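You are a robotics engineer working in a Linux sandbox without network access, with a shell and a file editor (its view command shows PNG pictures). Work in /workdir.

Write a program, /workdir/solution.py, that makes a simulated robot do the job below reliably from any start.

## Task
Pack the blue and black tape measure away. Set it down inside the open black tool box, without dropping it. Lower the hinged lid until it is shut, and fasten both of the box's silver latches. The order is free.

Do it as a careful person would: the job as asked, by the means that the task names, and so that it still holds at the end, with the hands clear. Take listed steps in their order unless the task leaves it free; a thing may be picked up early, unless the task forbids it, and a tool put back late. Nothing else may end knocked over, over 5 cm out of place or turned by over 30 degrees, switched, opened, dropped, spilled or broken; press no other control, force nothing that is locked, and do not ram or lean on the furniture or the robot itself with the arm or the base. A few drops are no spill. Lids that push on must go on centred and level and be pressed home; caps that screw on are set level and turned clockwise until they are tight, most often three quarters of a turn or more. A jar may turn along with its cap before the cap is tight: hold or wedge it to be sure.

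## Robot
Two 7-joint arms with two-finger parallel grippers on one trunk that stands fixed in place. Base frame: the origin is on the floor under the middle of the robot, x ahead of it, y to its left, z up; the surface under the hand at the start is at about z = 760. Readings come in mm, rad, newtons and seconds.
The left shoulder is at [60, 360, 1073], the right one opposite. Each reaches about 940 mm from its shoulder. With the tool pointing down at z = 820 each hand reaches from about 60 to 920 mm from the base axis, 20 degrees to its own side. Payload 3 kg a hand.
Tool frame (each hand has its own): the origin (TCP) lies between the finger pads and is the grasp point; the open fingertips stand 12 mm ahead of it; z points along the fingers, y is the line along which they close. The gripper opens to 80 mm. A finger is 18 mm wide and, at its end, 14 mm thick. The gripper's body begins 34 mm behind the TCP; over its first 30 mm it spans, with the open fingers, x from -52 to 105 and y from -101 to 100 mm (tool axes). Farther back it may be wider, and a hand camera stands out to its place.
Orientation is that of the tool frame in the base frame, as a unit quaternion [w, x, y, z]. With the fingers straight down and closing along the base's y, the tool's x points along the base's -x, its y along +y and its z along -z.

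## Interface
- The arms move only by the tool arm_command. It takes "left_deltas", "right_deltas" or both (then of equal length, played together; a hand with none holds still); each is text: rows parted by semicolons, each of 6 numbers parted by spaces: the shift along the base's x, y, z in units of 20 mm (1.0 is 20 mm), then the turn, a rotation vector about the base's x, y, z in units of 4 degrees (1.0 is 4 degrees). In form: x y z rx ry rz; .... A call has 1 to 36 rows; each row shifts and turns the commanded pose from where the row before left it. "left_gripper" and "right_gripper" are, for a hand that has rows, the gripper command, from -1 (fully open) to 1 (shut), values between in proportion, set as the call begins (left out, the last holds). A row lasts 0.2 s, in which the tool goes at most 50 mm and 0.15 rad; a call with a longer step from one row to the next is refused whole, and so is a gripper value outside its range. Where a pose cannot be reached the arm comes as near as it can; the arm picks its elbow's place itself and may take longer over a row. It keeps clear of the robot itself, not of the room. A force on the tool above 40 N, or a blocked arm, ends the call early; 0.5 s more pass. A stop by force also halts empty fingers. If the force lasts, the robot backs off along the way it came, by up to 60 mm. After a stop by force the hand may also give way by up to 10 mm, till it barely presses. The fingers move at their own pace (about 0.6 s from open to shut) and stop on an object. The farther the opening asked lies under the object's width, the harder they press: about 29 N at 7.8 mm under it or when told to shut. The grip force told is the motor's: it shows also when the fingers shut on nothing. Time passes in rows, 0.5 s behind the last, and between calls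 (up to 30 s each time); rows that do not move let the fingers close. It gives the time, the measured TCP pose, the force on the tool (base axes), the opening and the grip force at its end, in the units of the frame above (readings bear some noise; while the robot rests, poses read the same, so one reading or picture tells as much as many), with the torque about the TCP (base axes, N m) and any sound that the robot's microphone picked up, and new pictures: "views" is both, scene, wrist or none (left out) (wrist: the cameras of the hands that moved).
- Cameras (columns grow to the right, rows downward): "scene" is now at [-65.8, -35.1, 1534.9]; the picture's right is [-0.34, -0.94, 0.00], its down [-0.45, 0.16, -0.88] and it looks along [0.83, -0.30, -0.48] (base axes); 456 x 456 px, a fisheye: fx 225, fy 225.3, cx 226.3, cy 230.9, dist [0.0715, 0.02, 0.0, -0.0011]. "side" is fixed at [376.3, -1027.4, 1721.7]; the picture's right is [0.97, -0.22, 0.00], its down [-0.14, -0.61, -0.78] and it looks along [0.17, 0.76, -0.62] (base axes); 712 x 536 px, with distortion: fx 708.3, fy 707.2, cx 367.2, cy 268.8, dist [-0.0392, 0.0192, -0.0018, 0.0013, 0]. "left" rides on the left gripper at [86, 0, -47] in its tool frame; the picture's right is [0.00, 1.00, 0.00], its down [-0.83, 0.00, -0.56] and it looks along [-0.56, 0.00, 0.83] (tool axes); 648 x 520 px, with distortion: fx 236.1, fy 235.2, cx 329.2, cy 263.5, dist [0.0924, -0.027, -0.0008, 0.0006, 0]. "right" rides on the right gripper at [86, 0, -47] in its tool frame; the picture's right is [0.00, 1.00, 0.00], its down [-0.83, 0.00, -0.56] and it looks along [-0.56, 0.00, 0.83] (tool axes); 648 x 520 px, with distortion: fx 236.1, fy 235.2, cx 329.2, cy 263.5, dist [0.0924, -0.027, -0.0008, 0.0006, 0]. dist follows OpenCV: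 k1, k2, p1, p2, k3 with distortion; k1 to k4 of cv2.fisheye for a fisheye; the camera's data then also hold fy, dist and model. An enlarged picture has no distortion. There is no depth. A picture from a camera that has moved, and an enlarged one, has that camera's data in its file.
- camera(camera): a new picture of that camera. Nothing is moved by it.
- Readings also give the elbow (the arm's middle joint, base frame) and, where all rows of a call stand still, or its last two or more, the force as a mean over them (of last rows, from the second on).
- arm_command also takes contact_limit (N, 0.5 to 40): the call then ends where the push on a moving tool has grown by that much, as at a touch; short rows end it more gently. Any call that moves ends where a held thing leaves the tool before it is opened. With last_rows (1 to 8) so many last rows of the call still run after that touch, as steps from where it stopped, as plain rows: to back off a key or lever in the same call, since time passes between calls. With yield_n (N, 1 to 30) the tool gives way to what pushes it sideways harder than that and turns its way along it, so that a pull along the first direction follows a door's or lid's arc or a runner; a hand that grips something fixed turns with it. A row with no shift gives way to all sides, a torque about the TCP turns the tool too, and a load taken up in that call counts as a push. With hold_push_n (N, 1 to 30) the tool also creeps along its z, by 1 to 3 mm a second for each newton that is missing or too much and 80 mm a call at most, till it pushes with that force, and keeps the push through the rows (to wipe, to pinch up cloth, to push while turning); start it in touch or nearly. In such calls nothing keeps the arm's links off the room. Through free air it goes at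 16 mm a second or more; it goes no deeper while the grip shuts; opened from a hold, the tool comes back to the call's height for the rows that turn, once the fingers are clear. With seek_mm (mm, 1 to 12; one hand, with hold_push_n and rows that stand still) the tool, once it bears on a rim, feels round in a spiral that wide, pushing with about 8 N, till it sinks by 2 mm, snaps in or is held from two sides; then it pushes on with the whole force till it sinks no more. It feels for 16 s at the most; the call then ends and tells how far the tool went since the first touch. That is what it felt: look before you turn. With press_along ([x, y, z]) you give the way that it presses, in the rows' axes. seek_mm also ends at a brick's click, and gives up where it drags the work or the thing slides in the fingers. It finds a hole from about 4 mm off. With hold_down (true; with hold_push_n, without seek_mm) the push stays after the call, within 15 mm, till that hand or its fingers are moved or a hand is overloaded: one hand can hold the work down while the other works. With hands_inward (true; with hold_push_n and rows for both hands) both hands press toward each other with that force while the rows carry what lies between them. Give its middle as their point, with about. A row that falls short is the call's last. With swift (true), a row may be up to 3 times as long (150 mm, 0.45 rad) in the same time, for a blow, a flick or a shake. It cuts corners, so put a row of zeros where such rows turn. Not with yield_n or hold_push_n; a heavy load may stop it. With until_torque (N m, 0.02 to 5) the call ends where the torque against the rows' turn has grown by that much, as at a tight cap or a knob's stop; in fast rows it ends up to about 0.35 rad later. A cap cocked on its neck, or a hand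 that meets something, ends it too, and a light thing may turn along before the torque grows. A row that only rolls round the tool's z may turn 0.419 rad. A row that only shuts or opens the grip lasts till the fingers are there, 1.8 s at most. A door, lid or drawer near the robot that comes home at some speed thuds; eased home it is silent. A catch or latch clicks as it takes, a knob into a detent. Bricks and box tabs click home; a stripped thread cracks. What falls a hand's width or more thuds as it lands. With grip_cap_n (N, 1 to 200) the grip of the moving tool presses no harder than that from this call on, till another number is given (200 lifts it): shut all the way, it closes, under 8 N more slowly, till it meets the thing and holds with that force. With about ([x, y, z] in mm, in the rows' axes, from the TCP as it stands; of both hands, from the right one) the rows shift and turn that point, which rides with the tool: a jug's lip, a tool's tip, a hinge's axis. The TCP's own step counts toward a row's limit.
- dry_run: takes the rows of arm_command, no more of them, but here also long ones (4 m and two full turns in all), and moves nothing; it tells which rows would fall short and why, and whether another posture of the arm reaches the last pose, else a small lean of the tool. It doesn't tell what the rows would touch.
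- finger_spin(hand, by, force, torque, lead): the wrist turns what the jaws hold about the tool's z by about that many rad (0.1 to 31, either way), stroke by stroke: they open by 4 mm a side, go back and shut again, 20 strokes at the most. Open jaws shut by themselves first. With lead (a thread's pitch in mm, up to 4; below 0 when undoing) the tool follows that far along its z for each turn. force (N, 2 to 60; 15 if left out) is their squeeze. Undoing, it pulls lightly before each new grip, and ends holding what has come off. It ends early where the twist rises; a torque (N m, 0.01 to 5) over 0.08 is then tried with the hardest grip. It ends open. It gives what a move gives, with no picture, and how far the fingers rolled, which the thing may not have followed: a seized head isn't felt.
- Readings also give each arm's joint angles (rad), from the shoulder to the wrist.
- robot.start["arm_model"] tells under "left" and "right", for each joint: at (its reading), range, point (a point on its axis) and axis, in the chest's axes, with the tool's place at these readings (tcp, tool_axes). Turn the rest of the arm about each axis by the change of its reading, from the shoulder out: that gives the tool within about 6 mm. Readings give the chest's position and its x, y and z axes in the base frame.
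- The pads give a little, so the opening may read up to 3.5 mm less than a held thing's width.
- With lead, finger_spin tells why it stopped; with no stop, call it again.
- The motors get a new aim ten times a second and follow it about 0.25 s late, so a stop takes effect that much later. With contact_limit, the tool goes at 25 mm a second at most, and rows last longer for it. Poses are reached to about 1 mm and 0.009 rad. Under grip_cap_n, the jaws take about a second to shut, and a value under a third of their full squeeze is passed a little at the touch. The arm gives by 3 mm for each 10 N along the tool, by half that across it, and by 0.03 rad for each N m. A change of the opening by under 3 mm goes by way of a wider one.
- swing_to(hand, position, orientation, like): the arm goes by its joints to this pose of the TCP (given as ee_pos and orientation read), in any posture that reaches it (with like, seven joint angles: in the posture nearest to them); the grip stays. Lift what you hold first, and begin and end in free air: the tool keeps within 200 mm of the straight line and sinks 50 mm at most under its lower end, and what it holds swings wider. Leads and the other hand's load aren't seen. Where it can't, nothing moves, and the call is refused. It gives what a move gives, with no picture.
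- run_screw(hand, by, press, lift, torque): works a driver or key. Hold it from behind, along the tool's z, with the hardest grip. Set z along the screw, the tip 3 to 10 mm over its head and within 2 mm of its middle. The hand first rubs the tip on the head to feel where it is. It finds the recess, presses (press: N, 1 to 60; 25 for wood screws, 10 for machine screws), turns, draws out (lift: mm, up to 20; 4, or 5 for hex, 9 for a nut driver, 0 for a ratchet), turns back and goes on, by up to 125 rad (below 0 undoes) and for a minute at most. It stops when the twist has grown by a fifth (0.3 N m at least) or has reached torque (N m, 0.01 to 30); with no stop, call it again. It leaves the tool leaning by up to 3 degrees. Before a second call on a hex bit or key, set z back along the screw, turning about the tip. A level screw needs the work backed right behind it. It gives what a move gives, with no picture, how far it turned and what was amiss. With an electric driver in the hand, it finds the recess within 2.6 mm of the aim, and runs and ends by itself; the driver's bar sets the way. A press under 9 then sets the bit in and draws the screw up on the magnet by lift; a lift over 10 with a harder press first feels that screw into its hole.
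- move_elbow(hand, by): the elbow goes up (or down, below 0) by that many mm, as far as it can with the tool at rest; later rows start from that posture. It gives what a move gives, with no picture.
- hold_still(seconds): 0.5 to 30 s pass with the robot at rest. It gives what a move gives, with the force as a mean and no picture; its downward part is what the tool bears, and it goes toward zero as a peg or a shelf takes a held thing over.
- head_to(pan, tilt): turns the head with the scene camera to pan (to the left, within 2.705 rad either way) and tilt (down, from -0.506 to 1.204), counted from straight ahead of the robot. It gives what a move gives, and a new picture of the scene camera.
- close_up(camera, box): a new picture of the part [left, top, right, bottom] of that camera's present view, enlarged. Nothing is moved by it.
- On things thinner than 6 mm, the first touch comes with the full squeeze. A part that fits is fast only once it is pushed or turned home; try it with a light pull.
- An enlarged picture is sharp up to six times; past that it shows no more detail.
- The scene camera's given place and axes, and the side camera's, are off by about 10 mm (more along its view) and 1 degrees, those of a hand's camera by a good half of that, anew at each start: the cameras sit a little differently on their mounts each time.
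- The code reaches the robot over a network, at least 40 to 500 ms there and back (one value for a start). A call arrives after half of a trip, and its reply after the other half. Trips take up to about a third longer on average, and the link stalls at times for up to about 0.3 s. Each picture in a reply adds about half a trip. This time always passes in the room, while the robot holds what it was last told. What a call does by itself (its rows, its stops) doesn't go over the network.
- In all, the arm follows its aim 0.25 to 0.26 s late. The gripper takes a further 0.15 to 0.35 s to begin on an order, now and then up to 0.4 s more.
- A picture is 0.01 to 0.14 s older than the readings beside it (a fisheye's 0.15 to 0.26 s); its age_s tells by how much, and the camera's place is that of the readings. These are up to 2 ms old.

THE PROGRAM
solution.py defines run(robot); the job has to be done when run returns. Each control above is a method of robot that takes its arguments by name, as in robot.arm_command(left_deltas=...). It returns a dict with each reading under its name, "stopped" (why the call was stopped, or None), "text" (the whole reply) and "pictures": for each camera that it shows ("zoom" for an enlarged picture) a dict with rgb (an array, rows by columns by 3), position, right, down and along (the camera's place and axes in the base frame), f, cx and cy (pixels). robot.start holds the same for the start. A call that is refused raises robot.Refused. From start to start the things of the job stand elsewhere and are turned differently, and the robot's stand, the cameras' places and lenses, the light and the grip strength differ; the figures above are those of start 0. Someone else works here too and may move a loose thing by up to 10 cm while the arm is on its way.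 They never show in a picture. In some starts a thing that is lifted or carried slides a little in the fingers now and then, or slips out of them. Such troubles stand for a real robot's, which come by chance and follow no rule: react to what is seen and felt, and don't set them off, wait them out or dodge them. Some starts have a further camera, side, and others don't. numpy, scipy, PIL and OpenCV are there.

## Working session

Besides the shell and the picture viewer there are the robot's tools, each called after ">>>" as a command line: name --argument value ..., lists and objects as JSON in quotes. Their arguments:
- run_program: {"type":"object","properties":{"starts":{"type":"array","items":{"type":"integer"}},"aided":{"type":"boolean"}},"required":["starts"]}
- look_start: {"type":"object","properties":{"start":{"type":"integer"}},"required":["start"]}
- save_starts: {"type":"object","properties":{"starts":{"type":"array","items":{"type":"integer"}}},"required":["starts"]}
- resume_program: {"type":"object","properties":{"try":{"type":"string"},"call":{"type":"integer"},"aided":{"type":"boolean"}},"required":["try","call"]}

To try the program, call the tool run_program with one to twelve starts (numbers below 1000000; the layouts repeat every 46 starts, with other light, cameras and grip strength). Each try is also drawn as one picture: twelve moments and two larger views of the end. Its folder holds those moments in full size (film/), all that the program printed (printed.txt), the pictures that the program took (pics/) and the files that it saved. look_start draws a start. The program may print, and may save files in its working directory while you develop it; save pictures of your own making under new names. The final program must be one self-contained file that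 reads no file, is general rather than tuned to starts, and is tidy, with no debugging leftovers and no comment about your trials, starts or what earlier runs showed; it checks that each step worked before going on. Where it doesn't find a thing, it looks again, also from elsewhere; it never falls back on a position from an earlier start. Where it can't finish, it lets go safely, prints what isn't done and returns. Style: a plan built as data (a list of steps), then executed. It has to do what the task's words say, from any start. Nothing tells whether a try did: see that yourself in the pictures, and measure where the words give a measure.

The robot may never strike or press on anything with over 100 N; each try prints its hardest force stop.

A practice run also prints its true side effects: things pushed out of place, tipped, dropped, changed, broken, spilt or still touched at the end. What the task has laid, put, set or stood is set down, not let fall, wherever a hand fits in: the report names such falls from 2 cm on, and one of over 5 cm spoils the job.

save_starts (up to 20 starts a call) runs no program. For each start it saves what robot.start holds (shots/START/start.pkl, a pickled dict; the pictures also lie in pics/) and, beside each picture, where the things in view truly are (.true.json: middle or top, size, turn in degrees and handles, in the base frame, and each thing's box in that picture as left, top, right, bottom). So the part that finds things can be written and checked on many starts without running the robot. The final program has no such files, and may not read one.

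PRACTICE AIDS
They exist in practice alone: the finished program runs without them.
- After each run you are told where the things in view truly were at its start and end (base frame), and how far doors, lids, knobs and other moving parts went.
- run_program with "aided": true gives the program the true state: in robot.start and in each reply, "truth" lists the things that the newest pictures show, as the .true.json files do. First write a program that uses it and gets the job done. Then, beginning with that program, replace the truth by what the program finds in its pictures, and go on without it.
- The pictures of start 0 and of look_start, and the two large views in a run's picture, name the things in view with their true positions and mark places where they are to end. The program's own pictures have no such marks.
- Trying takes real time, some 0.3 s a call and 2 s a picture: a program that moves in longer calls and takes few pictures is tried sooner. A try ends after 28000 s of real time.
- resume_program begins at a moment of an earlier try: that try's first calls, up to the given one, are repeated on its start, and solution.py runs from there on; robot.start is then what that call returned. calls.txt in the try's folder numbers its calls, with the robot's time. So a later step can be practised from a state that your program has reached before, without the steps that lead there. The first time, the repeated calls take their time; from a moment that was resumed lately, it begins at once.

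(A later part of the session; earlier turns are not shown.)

View /workdir/runs/023_start0/film.png

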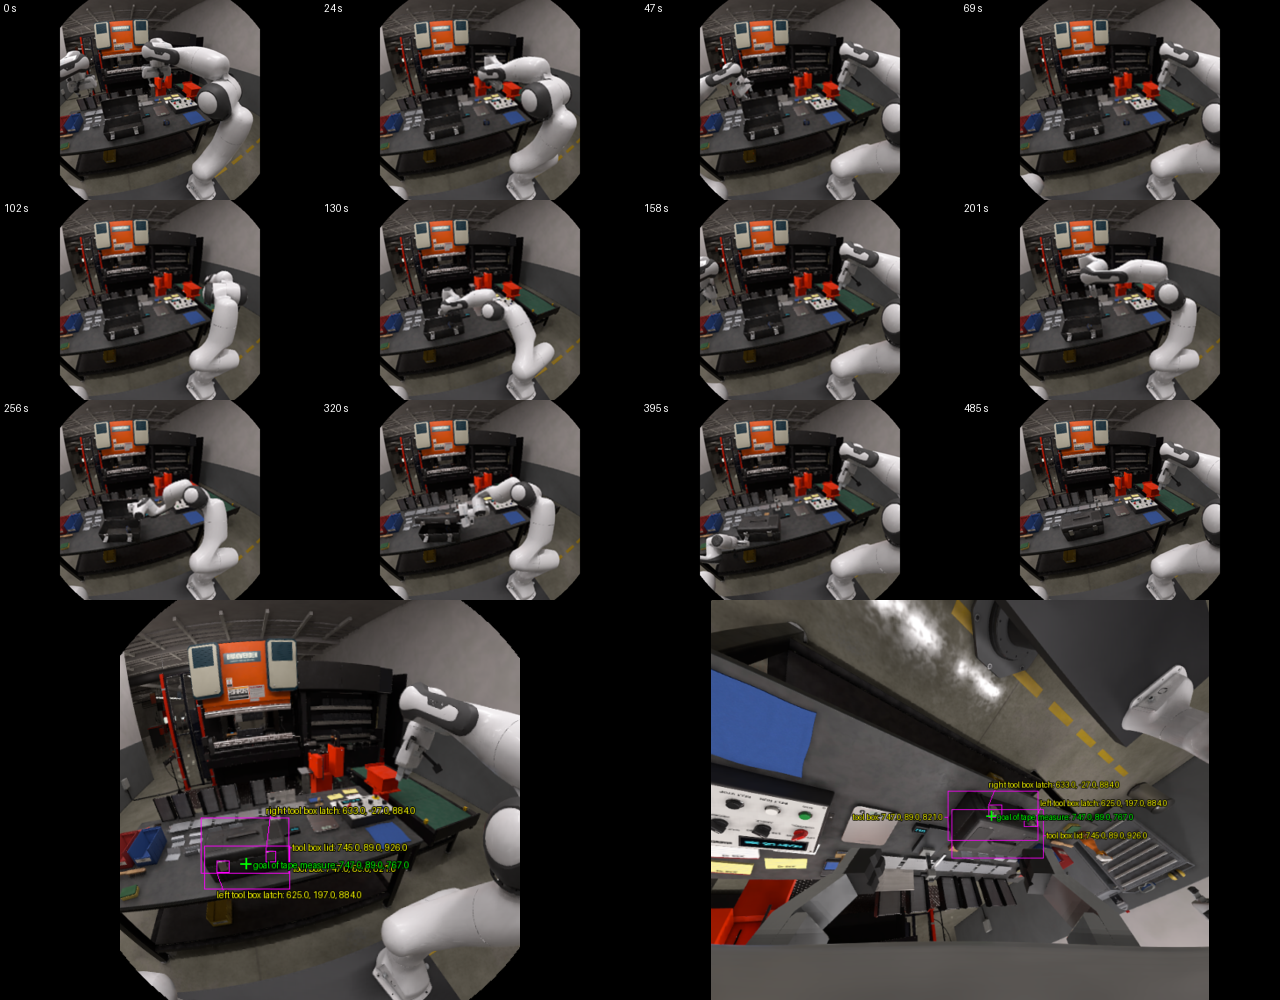

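```bash
cd /workdir; cut -c1-140 runs/023_start28/printed.txt | sed -n 56,72p; grep -n "" runs/023_start0/calls.txt | sed -n '78,100p' | tr '\n' ';'; ls -la --time-style=full-iso runs/023_start0/{solution.py,film.png,log.pkl} runs/023_start28/film.png solution.py
```

```text
   373 arm l [642.7  95.9 957.6] F[-0.3 -0.6  0.5] op 31.3 cl=  
   374 arm l [644.   96.1 957.8] F[ 1.9 -0.7  0.2] op 26.1 cl=  
   377 arm l [643.4  95.7 957.5] F[-0.7 -0.4 -0.7] op 70.3 cl=  
   378 arm l [ 643.1   96.4 1021.9] F[-0.4 -0.6 -0.4] op 70.3 cl=  
   384 arm l [ 647.9  136.3 1151.4] F[-0.4 -0.1  0.7] op 80.1 cl=  
 see box 645,97,-61 lid -0.0 L90.0 R90.0 tape [599.0, 116.0, 797.0] 89.0/1
* fasten_latches 403.4
* slide_box 403.4 ('left', 155, (24, 60, 0.4), ('handle', Box(x=643, y=97.0, facing=-91.0, lid=-0.0)))
* drag 403.4 ('left', 155, (24, 60, 0.4), ('handle', Box(x=643, y=97.0, facing=-91.0, lid=-0.0)))
   420 arm l [ 645.4   97.6 1023.1] F[ 0.8  0.4 -0.1] op 70.1 cl=  
 see box 645,97,-61 lid -0.0 L90.0 R90.0 tape [599.0, 116.0, 797.0] 89.0/1
   427 arm l [644.6  97.3 957.7] F[0.4 0.6 0.2] op 70.1 cl=6  
   429 arm l [644.6  96.8 957.9] F[ 0.  -1.2 -0.1] op 22.1 cl=  
   434 arm l [643.1  96.8 958.1] F[ 2.  -3.4  1.4] op 24.9 cl=  
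   436 arm l [643.1  97.2 958.6] F[ 0.6 -0.4  0.4] op 69.7 cl=  
   438 arm l [ 642.9   98.8 1022.6] F[ 0.5 -0.9 -0.1] op 69.7 cl=  
   446 arm l [ 641.3  127.3 1150.7] F[-0.6 -0.2 -0.6] op 80.0 cl=  
78:78 136.1 s arm_command;79:79 137.2 s hold_still;80:80 137.2 s camera;81:81 138.7 s swing_to;82:82 140.3 s swing_to;83:83 141.8 s swing_to;84:84 144.5 s swing_to;85:85 146.2 s swing_to;86:86 147.3 s hold_still;87:87 147.4 s camera;88:88 158.1 s swing_to;89:89 160.5 s swing_to;90:90 164.2 s swing_to;91:91 165.8 s swing_to;92:92 167.3 s swing_to;93:93 168.9 s swing_to;94:94 170.3 s swing_to;95:95 171.5 s arm_command;96:96 172.6 s hold_still;97:97 172.7 s camera;98:98 173.8 s hold_still;99:99 173.8 s camera;100:100 176.9 s arm_command;-rw-r--r-- 1 agent agent  1158495 1970-01-01 00:00:00.000000000 +0000 runs/023_start0/film.png
-rw-r--r-- 1 agent agent 38469574 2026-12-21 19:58:19.901433410 +0000 runs/023_start0/log.pkl
-rw-r--r-- 1 agent agent    50835 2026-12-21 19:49:59.310679903 +0000 runs/023_start0/solution.py
-rw-r--r-- 1 agent agent  1142262 1970-01-01 00:00:00.000000000 +0000 runs/023_start28/film.png
-rw-r--r-- 1 agent agent    50835 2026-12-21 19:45:59.772479262 +0000 solution.py
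```

```bash
cd /workdir; ls; ls src dev; wc -l src/*.py; cat src/a_geometry.py
```

```text
dev
pics
runs
shots
solution.py
src
start0
dev:
aid.py
base.py
cam.py
common.py
f1.py
f2.py
fk.py
g1.py
g2.py
kin.py
ld.py
lib.py
mk.py
mk.sh
mont.py
out
p1.py
probe_lib.py
sv.py

src:
a_geometry.py
b_arm.py
c_plan.py
d_robot.py
e_camera.py
f_strokes.py
x_job.py
  189 src/a_geometry.py
  131 src/b_arm.py
   82 src/c_plan.py
   84 src/d_robot.py
  107 src/e_camera.py
  242 src/f_strokes.py
  243 src/x_job.py
 1078 total
"""Put the tape measure into the tool box, lower the lid and fasten both latches."""
from collections import namedtuple
from contextlib import suppress
from itertools import combinations, product

import cv2
import numpy as np
from scipy.optimize import least_squares, minimize
from scipy.spatial.transform import Rotation

X, Y, Z = np.eye(3)
HANDS = ("left", "right")
TABLE = 760.0


class Failed(Exception):
    """A step could not be done."""


class Refusal(Failed):
    """The robot refused a call and did not move."""


# ---------------------------------------------------------------- geometry

def cos(degrees):
    return np.cos(np.radians(degrees))


def sin(degrees):
    return np.sin(np.radians(degrees))


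def wrap(degrees, period=360):
    return (degrees + period / 2) % period - period / 2


def dot(a, b):
    return (a * b).sum(-1)


def length(a):
    return np.sqrt(dot(a, a))


def unit(a):
    return a / length(a)[..., None]


def heading(degrees):
    return np.array([cos(degrees), sin(degrees), 0.0])


def bearing(a):
    return np.degrees(np.arctan2(a[1], a[0]))


def turn(axis, degrees):
    return Rotation.from_rotvec(unit(axis) * np.radians(degrees)).as_matrix()


def axes(along, across):
    """Tool axes with the fingers pointing `along` and closing `across`."""
    z = unit(along)
    y = unit(across - z * dot(z, across))
    return np.array([np.cross(y, z), y, z]).T


def rolled(R, side):
    """The same grasp with the camera on one side (1) or the other (-1)."""
    return R * [side, side, 1]


def block_distance(points, low, high, rounding=0.0):
    """Signed distance of points to an axis-parallel block."""
    low, high = np.asarray(low, float), np.asarray(high, float)
    d = np.abs(points - (low + high) / 2) - (high - low) / 2 + rounding
    return length(np.maximum(d, 0)) + np.minimum(d.max(-1), 0) - rounding


class Box(namedtuple("Box", "x y facing lid")):
    """The tool box. Its own axes: u toward the latches, v along the hinge, z up."""

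    HALF_WIDTH, HALF_LENGTH, RIM, FLOOR = 102.0, 198.0, 883.0, 767.0
    HINGE = np.array([-106.0, 0.0, 884.0])
    LID_LENGTH, LID_DEPTH, HANDLE = 210.0, 55.0, 84.0
    LATCH_V = 112.0
    SPREAD = 110.0  # mean distance of the friction under the box from its weight

    @property
    def centre(self):
        return np.array([self.x, self.y, 0.0])

    @property
    def u(self):
        return heading(self.facing)

    @property
    def v(self):
        return heading(self.facing + 90)

    @property
    def frame(self):
        return np.array([self.u, self.v, Z])

    @property
    def lid_frame(self):
        """Rows: from the hinge to the lid's front, along the hinge, out of the lid's top."""
        c, s = cos(self.lid), sin(self.lid)
        return np.array([c * self.u + s * Z, self.v, c * Z - s * self.u])

    @property
    def weight(self):
        """The point under its centre of mass, which the open lid draws toward the hinge."""
        return self.point((-70 if self.lid > 45 else 0, 0, TABLE))

    def apart(self, other):
        """How far its corners lie at most from those of another pose."""
        corners = [(u, v, 0) for u in (-100, 100) for v in (-200, 200)]
        return length(self.point(corners) - other.point(corners)).max()

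    def point(self, uvz):
        return self.centre + np.asarray(uvz, float) @ self.frame

    def lid_point(self, place):
        return self.point(self.HINGE) + np.asarray(place, float) @ self.lid_frame

    def local(self, points):
        return (points - self.centre) @ self.frame.T

    def holds(self, tape):
        u, v, _ = self.local(tape.centre)
        return abs(u) < self.HALF_WIDTH and abs(v) < self.HALF_LENGTH

    def distance(self, points):
        p = self.local(points)
        q = (points - self.point(self.HINGE)) @ self.lid_frame.T
        p[..., 1], q[..., 1] = np.abs(p[..., 1]), np.abs(q[..., 1])
        taper = np.clip(p[..., 2] - self.FLOOR, 0, 120) / 17
        hollow = block_distance(p, (-92, -188, self.FLOOR), (92, 188, 2000)) - taper
        body = np.maximum(block_distance(p, (-106, -200, 700), (104, 200, self.RIM)), -hollow)
        latch = block_distance(p, (102, 90, 846), (169, 134, 868))
        lid = block_distance(q, (0, -200, 0), (211, 200, self.LID_DEPTH), 3)
        keeper = block_distance(q, (208, 90, 0), (222, 134, 28))
        handle = block_distance(q, (96, -85, 55), (116, 85, self.HANDLE))
        return np.minimum.reduce([body, latch, lid, keeper, handle])


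class Tape(namedtuple("Tape", "x y yaw flat floor")):
    """The tape measure. It stands upright, or lies flat on one face, at the height `floor`."""

    @property
    def size(self):
        return np.array([72.0, 67.0, 32.0] if self.flat else [72.0, 32.0, 67.0])

    @property
    def centre(self):
        return np.array([self.x, self.y, self.floor + self.size[2] / 2])

    def distance(self, points):
        return block_distance((points - self.centre) @ turn(Z, self.yaw), -self.size / 2, self.size / 2, 12)


class Room(namedtuple("Room", "edge box tape")):
    """What the arms keep clear of; `edge` is the x of the bench's front edge.

    As long as the box is not found, all the space that it could take up is kept clear of.
    """

    # The bench, and the equipment at its back and its ends: depth from the edge, span of y, height.
    FIXTURES = [(0, -2000, 2000, 0), (300, -2000, 2000, 28), (375, -2000, 2000, 260), (270, -2000, -480, 110),
                (0, 620, 2000, 60), (285, 600, 2000, 260), (0, 820, 2000, 300)]

    def with_box(self, **changes):
        return self._replace(box=self.box._replace(**changes))

    def distance(self, points):
        parts = [block_distance(points, (self.edge + depth, right, 0), (2000, left, TABLE + height))
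                 for depth, right, left, height in self.FIXTURES]
        parts.append(block_distance(points, (-400, -200, 0), (230, 200, 1700)))
        if self.box:
            parts.append(self.box.distance(points))
        else:
            parts.append(block_distance(points, (330, -2000, 0), (2000, 2000, TABLE + 340)))
        if self.tape:
            parts.append(self.tape.distance(points))
        return np.minimum.reduce(parts)
```

```bash
cd /workdir; cat src/b_arm.py src/c_plan.py
```

```text
# ---------------------------------------------------------------- arm model

SHOULDER = np.array([60.0, -360.0, 1073.0])
UPPER_ARM, FOREARM, ELBOW_OFFSET, WRIST_OFFSET, HAND_LENGTH = 316.0, 384.0, 82.5, 88.0, 207.0
JOINT_LOW = np.array([-2.862, -1.728, -2.862, 0.75, -2.862, 0.05, -3.648])
JOINT_HIGH = np.array([2.862, 1.728, 2.862, 3.037, 2.862, 3.124, 2.077])
MIRROR = {"left": np.array([1.0, -1.0, 1.0]), "right": np.ones(3)}
FOREARM_BALLS = np.array([(0, 0, 52), (0, 40, 52), (0, 80, 52), (60, 92, 36), (110, 85, 36),
                          (160, 62, 42), (220, 5, 56), (280, 0, 58), (330, 0, 58)], float)


def mirrored(hand, p, R):
    """The left arm is the mirror image of the right one, for which the model is written."""
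    m = MIRROR[hand]
    return p * m, R * m * m[:, None]


def right_arm(q):
    """For postures q (n, 7): joint axes, a point on each of them, and the tool's pose."""
    x, y, z = (np.tile(a, (len(q), 1)) for a in (X, Y, Z))
    at = np.tile(SHOULDER, (len(q), 1))
    joint_axes, points = [], []
    for k in range(7):
        c, s = np.cos(q[:, k:k + 1]), np.sin(q[:, k:k + 1])
        if k == 3:
            at = at + ELBOW_OFFSET * x + UPPER_ARM * z
        elif k == 4:
            at = at - ELBOW_OFFSET * x + FOREARM * z
        elif k == 6:
            at = at - WRIST_OFFSET * x
        if k % 2:
            x, z = x * c - z * s, x * s + z * c
        else:
            x, y = x * c + y * s, y * c - x * s
        joint_axes.append(y if k % 2 else z)
        points.append(at)
    return np.stack(joint_axes, 1), np.stack(points, 1), at + HAND_LENGTH * z, np.stack([x, y, z], 2)


def tool_pose(hand, q):
    return mirrored(hand, *right_arm(q)[2:])


def postures(hand, p, R, count):
    """Up to `count` postures, spread over the elbow's circle, that bring the tool to a pose."""
    def angle(a, b, about):
        return np.arctan2(dot(np.cross(a, b), about), dot(a, b))

    p, R = mirrored(hand, p, R)
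    q7 = np.tile(np.linspace(JOINT_LOW[6], JOINT_HIGH[6], 200), 2)
    branch = np.repeat([1, -1], 200)[:, None]
    c, s = np.cos(q7)[:, None], np.sin(q7)[:, None]
    a6 = R[:, 1] * c + R[:, 0] * s
    wrist = p - HAND_LENGTH * R[:, 2] - WRIST_OFFSET * (R[:, 1] * s - R[:, 0] * c) - SHOULDER
    span, line = length(wrist), unit(wrist)
    l1, l2 = np.hypot(UPPER_ARM, ELBOW_OFFSET), np.hypot(FOREARM, ELBOW_OFFSET)
    b1, b2 = np.arctan2(ELBOW_OFFSET, UPPER_ARM), np.arctan2(ELBOW_OFFSET, FOREARM)
    with np.errstate(invalid="ignore"):
        q4 = np.arccos((span ** 2 - l1 ** 2 - l2 ** 2) / (2 * l1 * l2)) + b1 + b2
        lean = np.arccos((span ** 2 + l2 ** 2 - l1 ** 2) / (2 * span * l2)) + b2
        e = unit(line - a6 * dot(line, a6)[:, None])
        share = (np.cos(lean) / dot(line, e))[:, None]
        a5 = e * share + branch * np.cross(a6, e) * np.sqrt(1 - share ** 2)
    a4 = unit(np.cross(line, a5))
    a3 = a5 * np.cos(q4)[:, None] - np.cross(a4, a5) * np.sin(q4)[:, None]
    q5, q6 = angle(a4, a6, a5), angle(a5, R[:, 2], a6)
    shoulders = []
    for flip in (1, -1):
        q1 = np.arctan2(flip * a3[:, 1], flip * a3[:, 0])
        q3 = angle(np.stack([-np.sin(q1), np.cos(q1), 0 * q1], 1), a4, a3)
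        shoulders.append(np.stack([q1, flip * np.arccos(np.clip(a3[:, 2], -1, 1)), q3, q4, q5, q6, q7], 1))
    twist = [np.abs(q[:, [0, 2]]).sum(1, keepdims=True) for q in shoulders]
    q = np.where(twist[0] < twist[1], *shoulders)
    q = q[joint_room(q) > 0.05]
    return q[np.unique(np.linspace(0, len(q) - 1, count).astype(int))] if len(q) else q


def joint_room(q):
    return np.minimum(q - JOINT_LOW, JOINT_HIGH - q).min(-1)


def follow(hand, q, p, R):
    """The postures that the arm's controller takes from q to nearby poses, and the miss in mm."""
    p, R = mirrored(hand, p, R)
    for _ in range(3):
        joint_axes, points, tcp, tool = right_arm(q)
        twist = np.cross(tool, R, axis=1).sum(2) / 2
        error = np.concatenate([(p - tcp) / 300, twist], 1)
        J = np.concatenate([np.cross(joint_axes, tcp[:, None] - points) / 300, joint_axes], 2)
        normal = J.transpose(0, 2, 1) @ J + 1e-4 * np.eye(6)
        q = q + (J @ np.linalg.solve(normal, error[..., None]))[..., 0]
    return q, 300 * length(error)


def arm_balls(hand, q):
    """Balls that cover the arm from its upper part to the flange."""
    a, points, _, R = right_arm(q)
    elbow, wrist, flange = points[:, 3], points[:, 4], points[:, 6]
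    centres = [wrist - back * a[:, 4] + out * a[:, 5] for back, out, _ in FOREARM_BALLS]
    centres += [elbow + k * a[:, 3] for k in (-45, 0, 45)]
    centres += [SHOULDER + 230 * a[:, 2], (wrist + flange) / 2, flange - 20 * R[:, :, 2]]
    return np.stack(centres, 1) * MIRROR[hand], np.r_[FOREARM_BALLS[:, 2], 60, 60, 60, 65, 50, 48]


def hand_balls(hand, p, R, opening=None):
    """Balls that cover the hand and its camera, and the fingers if their opening is given."""
    k = 1 if hand == "left" else -1
    balls = [(92, 0, -56, 17), (70, 0, -69, 7), (50, 0, -81, 7), (0, 0, -135, 45), (0, 0, -170, 45),
             (0, k * 50, -132, 26), (0, k * 72, -128, 18), (0, -k * 85, -115, 14)]
    balls += [(-41, y, z, 12) for y in (-6, 6) for z in (-53, -69)]
    for y in np.linspace(-84, 84, 8):
        balls += [(0, y, -52, 18), (0, y * 0.95, -75, 26), (0, y * 0.9, -98, 30)]
    if opening is not None:
        for side, (out, z, r) in product((-1, 1), [(7, 4, 8), (10, -8, 9), (16, -22, 11)]):
            balls.append((0, side * (opening / 2 + out), z, r))
    balls = np.array(balls, float)
    return p[..., None, :] + balls[:, :3] @ np.swapaxes(R, -1, -2), balls[:, 3]


def clearance(room, balls):
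    centres, radii = balls
    return (room.distance(centres) - radii).min(-1)


def body_clearance(room, hand, q, opening):
    """For postures q: the gap between the room and the arm with its hand and what that holds."""
    p, R = tool_pose(hand, q)
    gap = np.minimum(clearance(room, arm_balls(hand, q)), clearance(room, hand_balls(hand, p, R, opening)))
    return np.minimum(gap, room.distance(p + 10 * R[:, :, 2]) - 50) if 10 < opening < 69 else gap


# ---------------------------------------------------------------- stroke planning

# A stroke is a list of points. `opening` is None where the fingers are meant to touch something;
# `room` is the room as it will be at that moment.
Point = namedtuple("Point", "p R opening room")
Choice = namedtuple("Choice", "score hand stroke posture note dbg")
HAND_GAP, ARM_GAP = 6.0, 14.0


def between(p0, R0, p1, R1, step, angle):
    """Evenly spaced poses after the first one up to the second."""
    spin = Rotation.from_matrix(R1 @ R0.T).as_rotvec()
    n = int(max(1, np.ceil(length(p1 - p0) / step), np.ceil(np.degrees(length(spin)) / angle)))
    shares = np.arange(1, n + 1)[:, None] / n
    return p0 + (p1 - p0) * shares, Rotation.from_rotvec(spin * shares).as_matrix() @ R0


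def rate(hand, stroke, near=None):
    """Plays a stroke on the arm model. Gives the score and first posture of the best way, if any."""
    for point in (stroke[-1], stroke[0]):
        q = postures(hand, point.p, point.R, 20)
        if not len(q) or clearance(point.room, arm_balls(hand, q)).max() < ARM_GAP:
            return None
    gap, legs = np.inf, []
    for before, point in zip(stroke[:1] + stroke, stroke):
        legs.append(between(before.p, before.R, point.p, point.R, 35, 12))
        gap = min(gap, clearance(point.room, hand_balls(hand, *legs[-1], point.opening)).min())
        if gap < HAND_GAP:
            return None
    begin, arm_gap, ease = q, np.full(len(q), 60.0), np.full(len(q), 0.4)
    for point, leg in zip(stroke, legs):
        for p, R in zip(*leg):
            q, miss = follow(hand, q, p[None], R[None])
            arm_gap = np.minimum(arm_gap, clearance(point.room, arm_balls(hand, q)))
            ease = np.minimum(ease, joint_room(q))
            good = (miss < 1) & (arm_gap > ARM_GAP) & (ease > 0.08)
            if not good.any():
                return None
            q, begin, arm_gap, ease = q[good], begin[good], arm_gap[good], ease[good]
    elbow_height = right_arm(begin)[1][:, 3, 2] - SHOULDER[2]
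    score = (2 * min(gap, 20) + 8 * np.sqrt(arm_gap) + 80 * np.sqrt(ease) + np.minimum(elbow_height, 150) / 15
             - 2 * np.abs(begin[:, [0, 2, 4]]).sum(1))
    if near:
        score -= 2 * length(begin - near[hand])
    best = score.argmax()
    return score[best], begin[best], (round(gap), round(arm_gap[best]), float(round(ease[best], 2)))


def choose(options, near=None):
    """The best of the options (hand, stroke, cost, note), or None if the arms can do none."""
    best = None
    for hand, stroke, cost, note in options:
        rating = rate(hand, stroke, near)
        if rating and (best is None or rating[0] - cost > best.score):
            best = Choice(rating[0] - cost, hand, stroke, rating[1], note, rating[2])
    return best


def route(hand, start, goal, room, opening, seed):
    """Postures to pass through, in straight joint moves, from one posture to another; or None."""
    def gaps(corners):
        shares = np.linspace(0, 1, 14)[:, None]
        q = corners[:, :-1, None] * (1 - shares) + corners[:, 1:, None] * shares
        return body_clearance(room, hand, q.reshape(-1, 7), opening).reshape(len(corners), -1)

    rng = np.random.default_rng(seed)
    corners = np.linspace(start, goal, 4)
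    direct = gaps(corners[None])[0]
    ends = min(direct[0], direct[-1])
    if seed == 0 and direct.min() >= min(45, ends - 1):
        return [goal]
    corners[1:3] += 0.3 * min(seed, 2) * rng.normal(size=(2, 7))
    for spread in (0.5, 0.4, 0.3, 0.2, 0.12):
        tries = np.tile(corners, (70, 1, 1))
        tries[1:, 1:3] += spread * rng.normal(size=(69, 2, 7))
        tries[:, 1:3] = np.clip(tries[:, 1:3], JOINT_LOW + 0.1, JOINT_HIGH - 0.1)
        gap = gaps(tries)
        best = ((np.maximum(55 - gap, 0) ** 2).mean(1) / 20 + length(np.diff(tries, axis=1)).sum(1)).argmin()
        corners = tries[best]
    return list(corners[1:]) if gap[best].min() >= min(20, ends - 4) else None
```

```bash
cd /workdir; cat src/d_robot.py src/e_camera.py
```

```text
# ---------------------------------------------------------------- moving the arms

class Arms:
    """The robot's controls, with the latest readings and each hand's commanded pose."""

    def __init__(self, robot):
        self.robot = robot
        self.reading = robot.start
        self.aim = {hand: self.pose(hand) for hand in HANDS}
        self.clicks = 0

    def ask(self, control, **arguments):
        try:
            return getattr(self.robot, control)(**arguments)
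        except self.robot.Refused as refusal:
            raise Refusal(f"{control} was refused: {refusal}") from None

    def call(self, control, **arguments):
        """Gives a command and keeps its readings. Tells whether it ran to its end."""
        self.reading = self.ask(control, **arguments)
        self.clicks += str(self.reading.get("heard")).count("click")
        return not self.reading["stopped"]

    def pose(self, hand):
        w, x, y, z = self.reading[hand + "_orientation"]
        return np.array(self.reading[hand + "_ee_pos"]), Rotation.from_quat([x, y, z, w]).as_matrix()

    def joints(self, hand):
        return np.array(self.reading[hand + "_joint angles"])

    def postures(self):
        return {hand: self.joints(hand) for hand in HANDS}

    def opening(self, hand):
        return self.reading[hand + "_opening"]

    def move(self, hand, poses, step=25.0, angle=5.0, **options):
        """Moves the tool straight through the poses. Tells whether it went all the way."""
        path = [self.aim[hand]]
        for pose in poses:
            path += zip(*between(*path[-1], pose[0], pose[1], step, angle))
        rows = [np.r_[(b[0] - a[0]) / 20, Rotation.from_matrix(b[1] @ a[1].T).as_rotvec(degrees=True) / 4]
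                for a, b in zip(path, path[1:])]
        for first in range(0, len(rows), 36):
            text = ";".join(" ".join(f"{x:.4f}" for x in row) for row in rows[first:first + 36])
            if not self.call("arm_command", **{hand + "_deltas": text}, **options):
                self.aim[hand] = self.pose(hand)
                return False
        arrived = length(self.pose(hand)[0] - path[-1][0]) < 12
        self.aim[hand] = path[-1] if arrived else self.pose(hand)
        return arrived

    def shift(self, hand, offset, **options):
        p, R = self.aim[hand]
        return self.move(hand, [(p + offset, R)], **options)

    def grip(self, hand, opening):
        """Opens or shuts the fingers and gives the opening that they reach."""
        self.move(hand, [self.aim[hand]], **{hand + "_gripper": 1 - opening / 40})
        return self.opening(hand)

    def swing(self, hand, goal):
        """Takes the arm to a posture in short joint moves."""
        start = self.joints(hand)
        for q in np.linspace(start, goal, int(np.abs(goal - start).max() / 0.7) + 2)[1:]:
            (p,), (R,) = tool_pose(hand, q[None])
            x, y, z, w = Rotation.from_matrix(R).as_quat().tolist()
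            if not self.call("swing_to", hand=hand, position=p.tolist(), orientation=[w, x, y, z], like=q.tolist()):
                self.aim[hand] = self.pose(hand)
                raise Failed(f"the {hand} arm was stopped on its way: {self.reading['stopped']}")
            self.aim[hand] = p, R

    def travel(self, hand, goal, room):
        """Takes the arm to a posture through free air."""
        for seed in range(6):
            corners = route(hand, self.joints(hand), goal, room, self.opening(hand), seed)
            if corners:
                with suppress(Refusal):
                    for corner in corners:
                        self.swing(hand, corner)
                    return
        raise Failed(f"the {hand} arm finds no free way")


# ---------------------------------------------------------------- pictures

CAMERA_PLACE = np.array([86.0, 0.0, -47.0])
CAMERA_AXES = turn(Y, -34.2) @ turn(Z, 90)


def viewing_pose(eye, target, roll):
    """The tool pose that puts its camera at `eye`, looking at `target`."""
    R = axes(target - eye, heading(roll)) @ CAMERA_AXES.T
    return eye - R @ CAMERA_PLACE, R


def sample(image, pixels):
    """The image's values at pixels (..., 2)."""
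    flat = pixels.reshape(-1, 2).astype(np.float32)
    grid = np.resize(flat, (len(flat) // 4096 + 1, min(len(flat), 4096), 2))
    values = cv2.remap(image, grid, None, cv2.INTER_LINEAR, borderMode=cv2.BORDER_REPLICATE)
    return values.reshape(-1, *image.shape[2:])[:len(flat)].reshape(*pixels.shape[:-1], *image.shape[2:])


class View:
    """A hand camera's picture. `mount` is that camera's error: shift (mm) and turn (degrees)."""

    def __init__(self, picture, mount=np.zeros(6)):
        self.rgb = picture["rgb"]
        self.lens = np.array([[picture["f"], 0, picture["cx"]], [0, picture.get("fy", picture["f"]), picture["cy"]]])
        self.distortion = np.asarray(picture.get("dist", np.zeros(5)), float)
        self.told_eye = np.asarray(picture["position"], float)
        self.told_axes = np.array([picture["right"], picture["down"], picture["along"]], float).T
        self.correct(mount)
        self.grey = cv2.cvtColor(self.rgb, cv2.COLOR_RGB2GRAY)

    def correct(self, mount):
        self.eye = self.told_eye + self.told_axes @ mount[:3]
        self.axes = self.told_axes @ Rotation.from_rotvec(mount[3:], degrees=True).as_matrix()

    def project(self, points):
        """Pixels of points, and whether they lie in the picture."""
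        c = (points - self.eye) @ self.axes
        depth = np.maximum(c[..., 2], 1)
        x, y = c[..., 0] / depth, c[..., 1] / depth
        r2 = np.minimum(x * x + y * y, 3.5)
        k1, k2, p1, p2, k3 = self.distortion
        gain = 1 + r2 * (k1 + r2 * (k2 + r2 * k3))
        u = (x * gain + 2 * p1 * x * y + p2 * (r2 + 2 * x * x)) * self.lens[0, 0] + self.lens[0, 2]
        v = (y * gain + 2 * p2 * x * y + p1 * (r2 + 2 * y * y)) * self.lens[1, 1] + self.lens[1, 2]
        rows, columns = self.grey.shape
        inside = (c[..., 2] > 20) & (r2 < 2.6) & (u > 4) & (u < columns - 5) & (v > 4) & (v < rows - 5)
        return np.stack([u, v], -1), inside & ~self.behind_fingers(x, y)

    @staticmethod
    def behind_fingers(x, y):
        """Whether the open hand may hide the directions (x, y, 1)."""
        x = np.abs(x)
        return (y > 0.95) | ((y > 0.25) & (x > np.maximum(0.24, 0.9 * y - 0.42)) & (x < 0.3 + 1.25 * y))

    def seen_at(self, points, image=None):
        """What the picture shows at these points, and whether it shows them."""
        pixels, inside = self.project(points)
        return sample(self.grey if image is None else image, pixels), inside


def level_grid(low, high, z, pitch):
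    """Points (rows along x, columns along y) on a level plane."""
    x, y = np.meshgrid(np.arange(low[0], high[0], pitch), np.arange(low[1], high[1], pitch), indexing="ij")
    return np.stack([x, y, np.full(x.shape, float(z))], -1)


def find_mount(views):
    """The camera's mount error that makes details on the bench agree between its pictures."""
    sift = cv2.SIFT_create(3000, contrastThreshold=0.006, enable_precise_upscale=True)
    grid = level_grid((450, -1000), (1300, 1000), TABLE + 20, 2.0)
    details = []
    for view in views:
        plan, inside = view.seen_at(grid)
        keys = {key.pt: key for key in sift.detect(plan, cv2.erode(np.uint8(inside), np.ones((15, 15))))}
        for key in keys.values():
            key.angle = 0
        keys, marks = sift.compute(plan, list(keys.values()))
        if len(keys) > 10:
            points = grid[0, 0] + 2.0 * np.array([(key.pt[1], key.pt[0], 0) for key in keys])
            details.append((view, unit(points - view.eye) @ view.axes, marks))
    pairs = []
    for (first, a, marks_a), (second, b, marks_b) in combinations(details, 2):
        found = cv2.BFMatcher().knnMatch(marks_a, marks_b, k=2)
        both = np.array([(m.queryIdx, m.trainIdx) for m, n in found if m.distance < 0.8 * n.distance], int)
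        if len(both) and length(first.eye - second.eye) > 80:
            pairs.append((first, a[both[:, 0]], second, b[both[:, 1]]))

    def misses(mount):
        for view in views:
            view.correct(mount)
        result = []
        for first, a, second, b in pairs:
            a, b, base = a @ first.axes.T, b @ second.axes.T, second.eye - first.eye
            result.append(np.cross(a, b) @ base / np.hypot(length(np.cross(a, base)), length(np.cross(b, base))))
        return np.concatenate(result) * views[0].lens[0, 0]

    mount = np.zeros(6)
    for scale in (3.0, 1.0, 0.35):
        mount = least_squares(lambda m: np.r_[misses(m), m / [30, 30, 30, 3, 3, 3]], mount,
                              loss="cauchy", f_scale=scale).x
    return mount, int((np.abs(misses(mount)) < 0.6).sum())
```

```bash
cd /workdir; cat src/f_strokes.py
```

```text
# ---------------------------------------------------------------- strokes with the tape measure

# `endwise`: the fingers close along the tape measure's length; `pitch`: the hand's lean in degrees.
Grasp = namedtuple("Grasp", "endwise pitch side")
GRASPS = [Grasp(*values) for values in product((False, True), (0, 15, 30, 45), (1, -1))]


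def own_end(box, hand):
    """The sign of v at the end of the box that is on this hand's side."""
    return -np.sign(box.v[1]) * MIRROR[hand][1]


def held_width(tape, grasp):
    return 66.0 if tape.flat or grasp.endwise else 32.0


def grasp_pose(tape, grasp):
    yaw = tape.yaw + 90 * grasp.endwise
    along = heading(yaw) * sin(grasp.pitch) - Z * cos(grasp.pitch)
    back = 8 if held_width(tape, grasp) < 40 else 4
    return tape.centre - back * along, rolled(axes(along, heading(yaw + 90)), grasp.side)


def pick_options(room, hand, grasp):
    """Strokes: in sight of the tape measure, near it, at it, lifted."""
    tape, bare = room.tape, room._replace(tape=None)
    width = held_width(tape, grasp)
    for flip in (0, 180):
        p, R = grasp_pose(tape._replace(yaw=tape.yaw + flip), grasp)
        stroke = [Point(p - 75 * R[:, 2] + 15 * Z, R, 80, room), Point(p - 45 * R[:, 2], R, 80, bare),
                  Point(p, R, 80, bare), Point(p + 110 * Z, R, width, bare)]
        yield hand, stroke, (width - 32) / 2 + grasp.pitch / 10, grasp


def set_down_options(room, hand, grasp):
    """Strokes: above the box, just over its floor, on its floor."""
    box, bare = room.box, room._replace(tape=None)
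    width = held_width(room.tape, grasp)
    release = min(width + 24, 80)
    across = np.arange(-50, 51, 10.0)[:, None] * box.u
    for yaw, flip, v in product((-45, -30, -15, 0, 15, 30, 45), (0, 180), (85, 65, 30, -40)):
        x, y, _ = box.point((0, v * own_end(box, hand), 0))
        tape = Tape(x, y, box.facing + yaw + flip - 90 * grasp.endwise, room.tape.flat, box.FLOOR)
        p, R = grasp_pose(tape, grasp)
        gaps = np.minimum(clearance(box, hand_balls(hand, p + across, R, release)), 18)
        if gaps.max() > HAND_GAP:
            shift = across[(gaps + across[:, 0] * -0.01).argmax()]
            p = p + shift
            stroke = [Point(p + 155 * Z, R, width, bare), Point(p + 25 * Z, R, width, bare), Point(p, R, release, bare)]
            yield hand, stroke, 0, tape._replace(x=x + shift[0], y=y + shift[1])


def plan_packing(room, near=None):
    """A stroke that picks the tape measure up and one that sets it down in the box."""
    best = None
    picks = [choose(pick_options(room, hand, grasp), near) for hand in HANDS for grasp in GRASPS]
    for pick in sorted(filter(None, picks), key=lambda pick: -pick.score):
        if best and pick.score + 150 < best[0].score + best[1].score:
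            break
        put = choose(set_down_options(room, pick.hand, pick.note))
        if put and (best is None or pick.score + put.score > best[0].score + best[1].score):
            best = pick, put
    return best


# ---------------------------------------------------------------- strokes at the lid

LID_BALANCE, LID_LOW = 78.0, 7.0


def pull_options(room):
    """Strokes that pinch the lid's side wall from the open side and pull the lid upright."""
    box = room.box
    for hand, e, pitch, side in product(HANDS, (170, 130), (10, 25, 40), (1, -1)):
        R = rolled(axes(-box.u * cos(pitch) - Z * sin(pitch), box.v), side)
        stroke = []
        for lid in np.linspace(box.lid, LID_BALANCE, 5):
            now = room.with_box(lid=lid)
            stroke.append(Point(now.box.lid_point((e, 196 * own_end(box, hand), 4)), R, None, now))
        yield hand, [Point(stroke[0].p - 60 * R[:, 2], R, 50, room), *stroke,
                     Point(stroke[-1].p - 60 * R[:, 2], R, 50, now)], (170 - e) / 4, None


def fork_pose(box, e, end, yaw, side, dip, back=0):
    """The open hand astride the lid's side; as the lid comes down, it leans and draws out a little."""
    _, v, n = box.lid_frame
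    tilt = np.interp(box.lid, (10, 45, 60), (22, 0, -dip))
    overlap = np.interp(box.lid, (10, 45, 60), (14, 20, 20 + 1.2 * dip))
    below = np.interp(box.lid, (10, 45), (5, 12))
    level = turn(n, yaw) @ v * -end
    R = rolled(axes(level * cos(tilt) - n * sin(tilt), n), side)
    lower_tip = box.lid_point((e, end * (200 - overlap), -below))
    return lower_tip + 40 * (n * cos(tilt) + level * sin(tilt)) - (12 + back) * R[:, 2], R


def fork_options(room):
    """Strokes that take the lid's side between the open fingers and carry it nearly shut."""
    box = room.box
    rooms = [room.with_box(lid=lid) for lid in np.linspace(box.lid, LID_LOW, int(box.lid / 7) + 2)]
    for hand, e, first, side, dip in product(HANDS, (180, 140), (-50, -35, -20, 0, 20, 35, 50), (1, -1), (0, 12)):
        end = own_end(box, hand)
        entry = Point(*fork_pose(box, e, end, first, side, dip, 55 + dip), 80, room)
        if not rate(hand, [entry]):
            continue
        for last in (-20, 0, 20):
            stroke = [Point(*fork_pose(now.box, e, end, yaw, side, dip), None, now)
                      for now, yaw in zip(rooms, np.linspace(first, last, len(rooms)))]
            out = stroke[-1]._replace(p=stroke[-1].p + 45 * end * box.v - 15 * Z)
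            yield hand, [entry, *stroke, out], 0.3 * abs(last) + 0.1 * abs(first) + 0.5 * dip + (180 - e) / 8, end


def plan_lowering(room, near=None):
    """The strokes that bring the lid down; if it leans too far away, it is first pulled upright."""
    fork = choose(fork_options(room), near)
    if fork or room.box.lid < LID_BALANCE + 8:
        return fork and [fork]
    fork = choose(fork_options(room.with_box(lid=LID_BALANCE + 3)))
    pull = fork and choose(pull_options(room), near)
    return pull and [pull, fork]


# ---------------------------------------------------------------- strokes at the latches

# The way (u, z) of the shut fingers' tip: under the latch, up with it, over its catch and back.
LATCH_WAY = [(215, 900), (190, 830), (150, 830), (150, 880), (140, 894), (113, 896), (165, 900), (190, 960)]
FINGERTIP = np.array([(x, y, 12.0) for x in (-9, 9) for y in (-6, 6)])


def latch_options(room, end):
    box = room.box
    for hand, pitch, yaw, side in product(HANDS, (30, 42, 55), (-40, -20, 0, 20, 40), (1, -1)):
        R = rolled(axes(-heading(box.facing + yaw) * cos(pitch) - Z * sin(pitch), heading(box.facing + yaw + 90)), side)
        corners = FINGERTIP @ R.T
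        tip = corners[(corners @ box.u).argmin()]
        tip = tip - box.v * dot(tip - corners.mean(0), box.v) / 2
        stroke = [Point(box.point((u, end * box.LATCH_V, z)) - tip, R, None, room) for u, z in LATCH_WAY]
        yield hand, stroke, abs(yaw) / 3, end


def plan_latching(room, ends, near=None):
    """A stroke for each of these latches."""
    plan = []
    for end in ends:
        plan.append(choose(latch_options(room, end), near))
        if not plan[-1]:
            return None
    return plan


# ---------------------------------------------------------------- strokes that slide the box

HANDLE = "handle"
WALL_SPOTS = [(50, 196), (50, -196), (100, 0), (100, 160), (100, -160)]
HANDLE_PLAY = 10.0  # degrees by which the handle twists between the fingers before the box follows
GOOD_SCORE = 130


def stands_well(room):
    """Whether the box stands firmly on the bench and clear of the things on it."""
    box = room.box
    corners = box.point([(u, v, TABLE) for u in (-90, 90) for v in (-186, 186)])
    return (box.weight[0] > room.edge + (25 if box.lid > 45 else 50) and corners[:, 0].max() < room.edge + 290
            and corners[:, 1].min() > -470 and corners[:, 1].max() < 600
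            and (room.tape is None or box.holds(room.tape) or box.distance(room.tape.centre) > 45))


def hold(box, spot):
    """Where to pinch the box, and how the fingers point and close there: at its handle or a wall."""
    e, _, n = box.lid_frame
    if spot == HANDLE:
        return box.lid_point((106, 0, 74)), -n, e
    return box.point((*spot, 868)), -Z, box.v if abs(spot[1]) > 180 else box.u


def slide_options(room, spot, boxes):
    """Strokes that take hold of the box, slide it through the given poses and come away."""
    for hand, lean, side in product(HANDS, (-45, -25, 0, 25, 45), (1, -1)):
        stroke = []
        for box in boxes:
            p, along, across = hold(box, spot)
            stroke.append(Point(p, rolled(axes(turn(across, lean) @ along, across), side), None, room._replace(box=box)))
        first, last = (point._replace(p=point.p - 65 * point.R[:, 2], opening=70) for point in (stroke[0], stroke[-1]))
        yield hand, [first, *stroke, last], abs(lean) / 3, (spot, boxes[-1])


def towed(box, spot, shift):
    """The poses that the open box takes as it trails behind a spot that is moved by `shift`."""
    boxes = [box]
    for _ in range(4):
        held = hold(box, spot)[0] + shift / 4
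        arm = (held - shift / 8 - box.weight) * (1, 1, 0)
        swing = np.cross(arm, shift / 4)[2] / (dot(arm, arm) + box.SPREAD ** 2)
        box = box._replace(facing=box.facing + np.degrees(swing))
        dx, dy, _ = held - hold(box, spot)[0]
        box = box._replace(x=box.x + dx, y=box.y + dy)
        boxes.append(box)
    return boxes


def best_slide(room, slides, planner, near):
    """Of the slides (spot, boxes), the first after which `planner` finds a good plan, else the best."""
    best, best_score, tried = None, -np.inf, [room.box]
    for spot, boxes in slides:
        if min(box.apart(boxes[-1]) for box in tried) < 35:
            continue
        if not all(stands_well(room._replace(box=box)) for box in boxes[2:]):
            continue
        slide = choose(slide_options(room, spot, boxes), near)
        if not slide:
            continue
        tried.append(boxes[-1])
        plan = planner(room._replace(box=boxes[-1]))
        score = min(choice.score for choice in plan) if plan else -np.inf
        if score > best_score:
            best, best_score = slide, score
        if best_score > GOOD_SCORE - len(tried):
            break
    return best


def plan_towing(room, planner, near=None):
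    """A short tow of the open box that makes room for what `planner` plans."""
    shifts = sorted((np.array([x, y, 0.0]) for x in range(-150, 151, 30) for y in range(-120, 121, 40)), key=length)
    spots = [spot for spot in WALL_SPOTS if choose(slide_options(room, spot, [room.box]))]
    return best_slide(room, ((spot, towed(room.box, spot, shift)) for shift in shifts for spot in spots), planner, near)


def swivelled(box, x, y, angle):
    """The poses of the shut box as it is drawn to (x, y) and then turned about its handle."""
    turns = [*np.linspace(0, angle + np.clip(2 * angle, -HANDLE_PLAY, HANDLE_PLAY), int(abs(angle) / 15) + 2), angle]
    return [box] + [box._replace(x=x, y=y, facing=box.facing + turned) for turned in turns]


def plan_swivelling(room, planner, near=None):
    """A slide of the shut box by its handle that makes room for what `planner` plans."""
    box = room.box
    moves = product((0, 30, -30, 60, -60, 90, -90, 120, -120, 150, -150), (0, -60, 60), (room.edge + 70, box.x + 50))
    moves = sorted(moves, key=lambda move: abs(move[0]) + abs(move[1]) / 2)
    slides = ((HANDLE, swivelled(box, x, box.y + dy, angle)) for angle, dy, x in moves if cos(box.facing + angle) < 0.3)
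    return best_slide(room, slides, planner, near)
```

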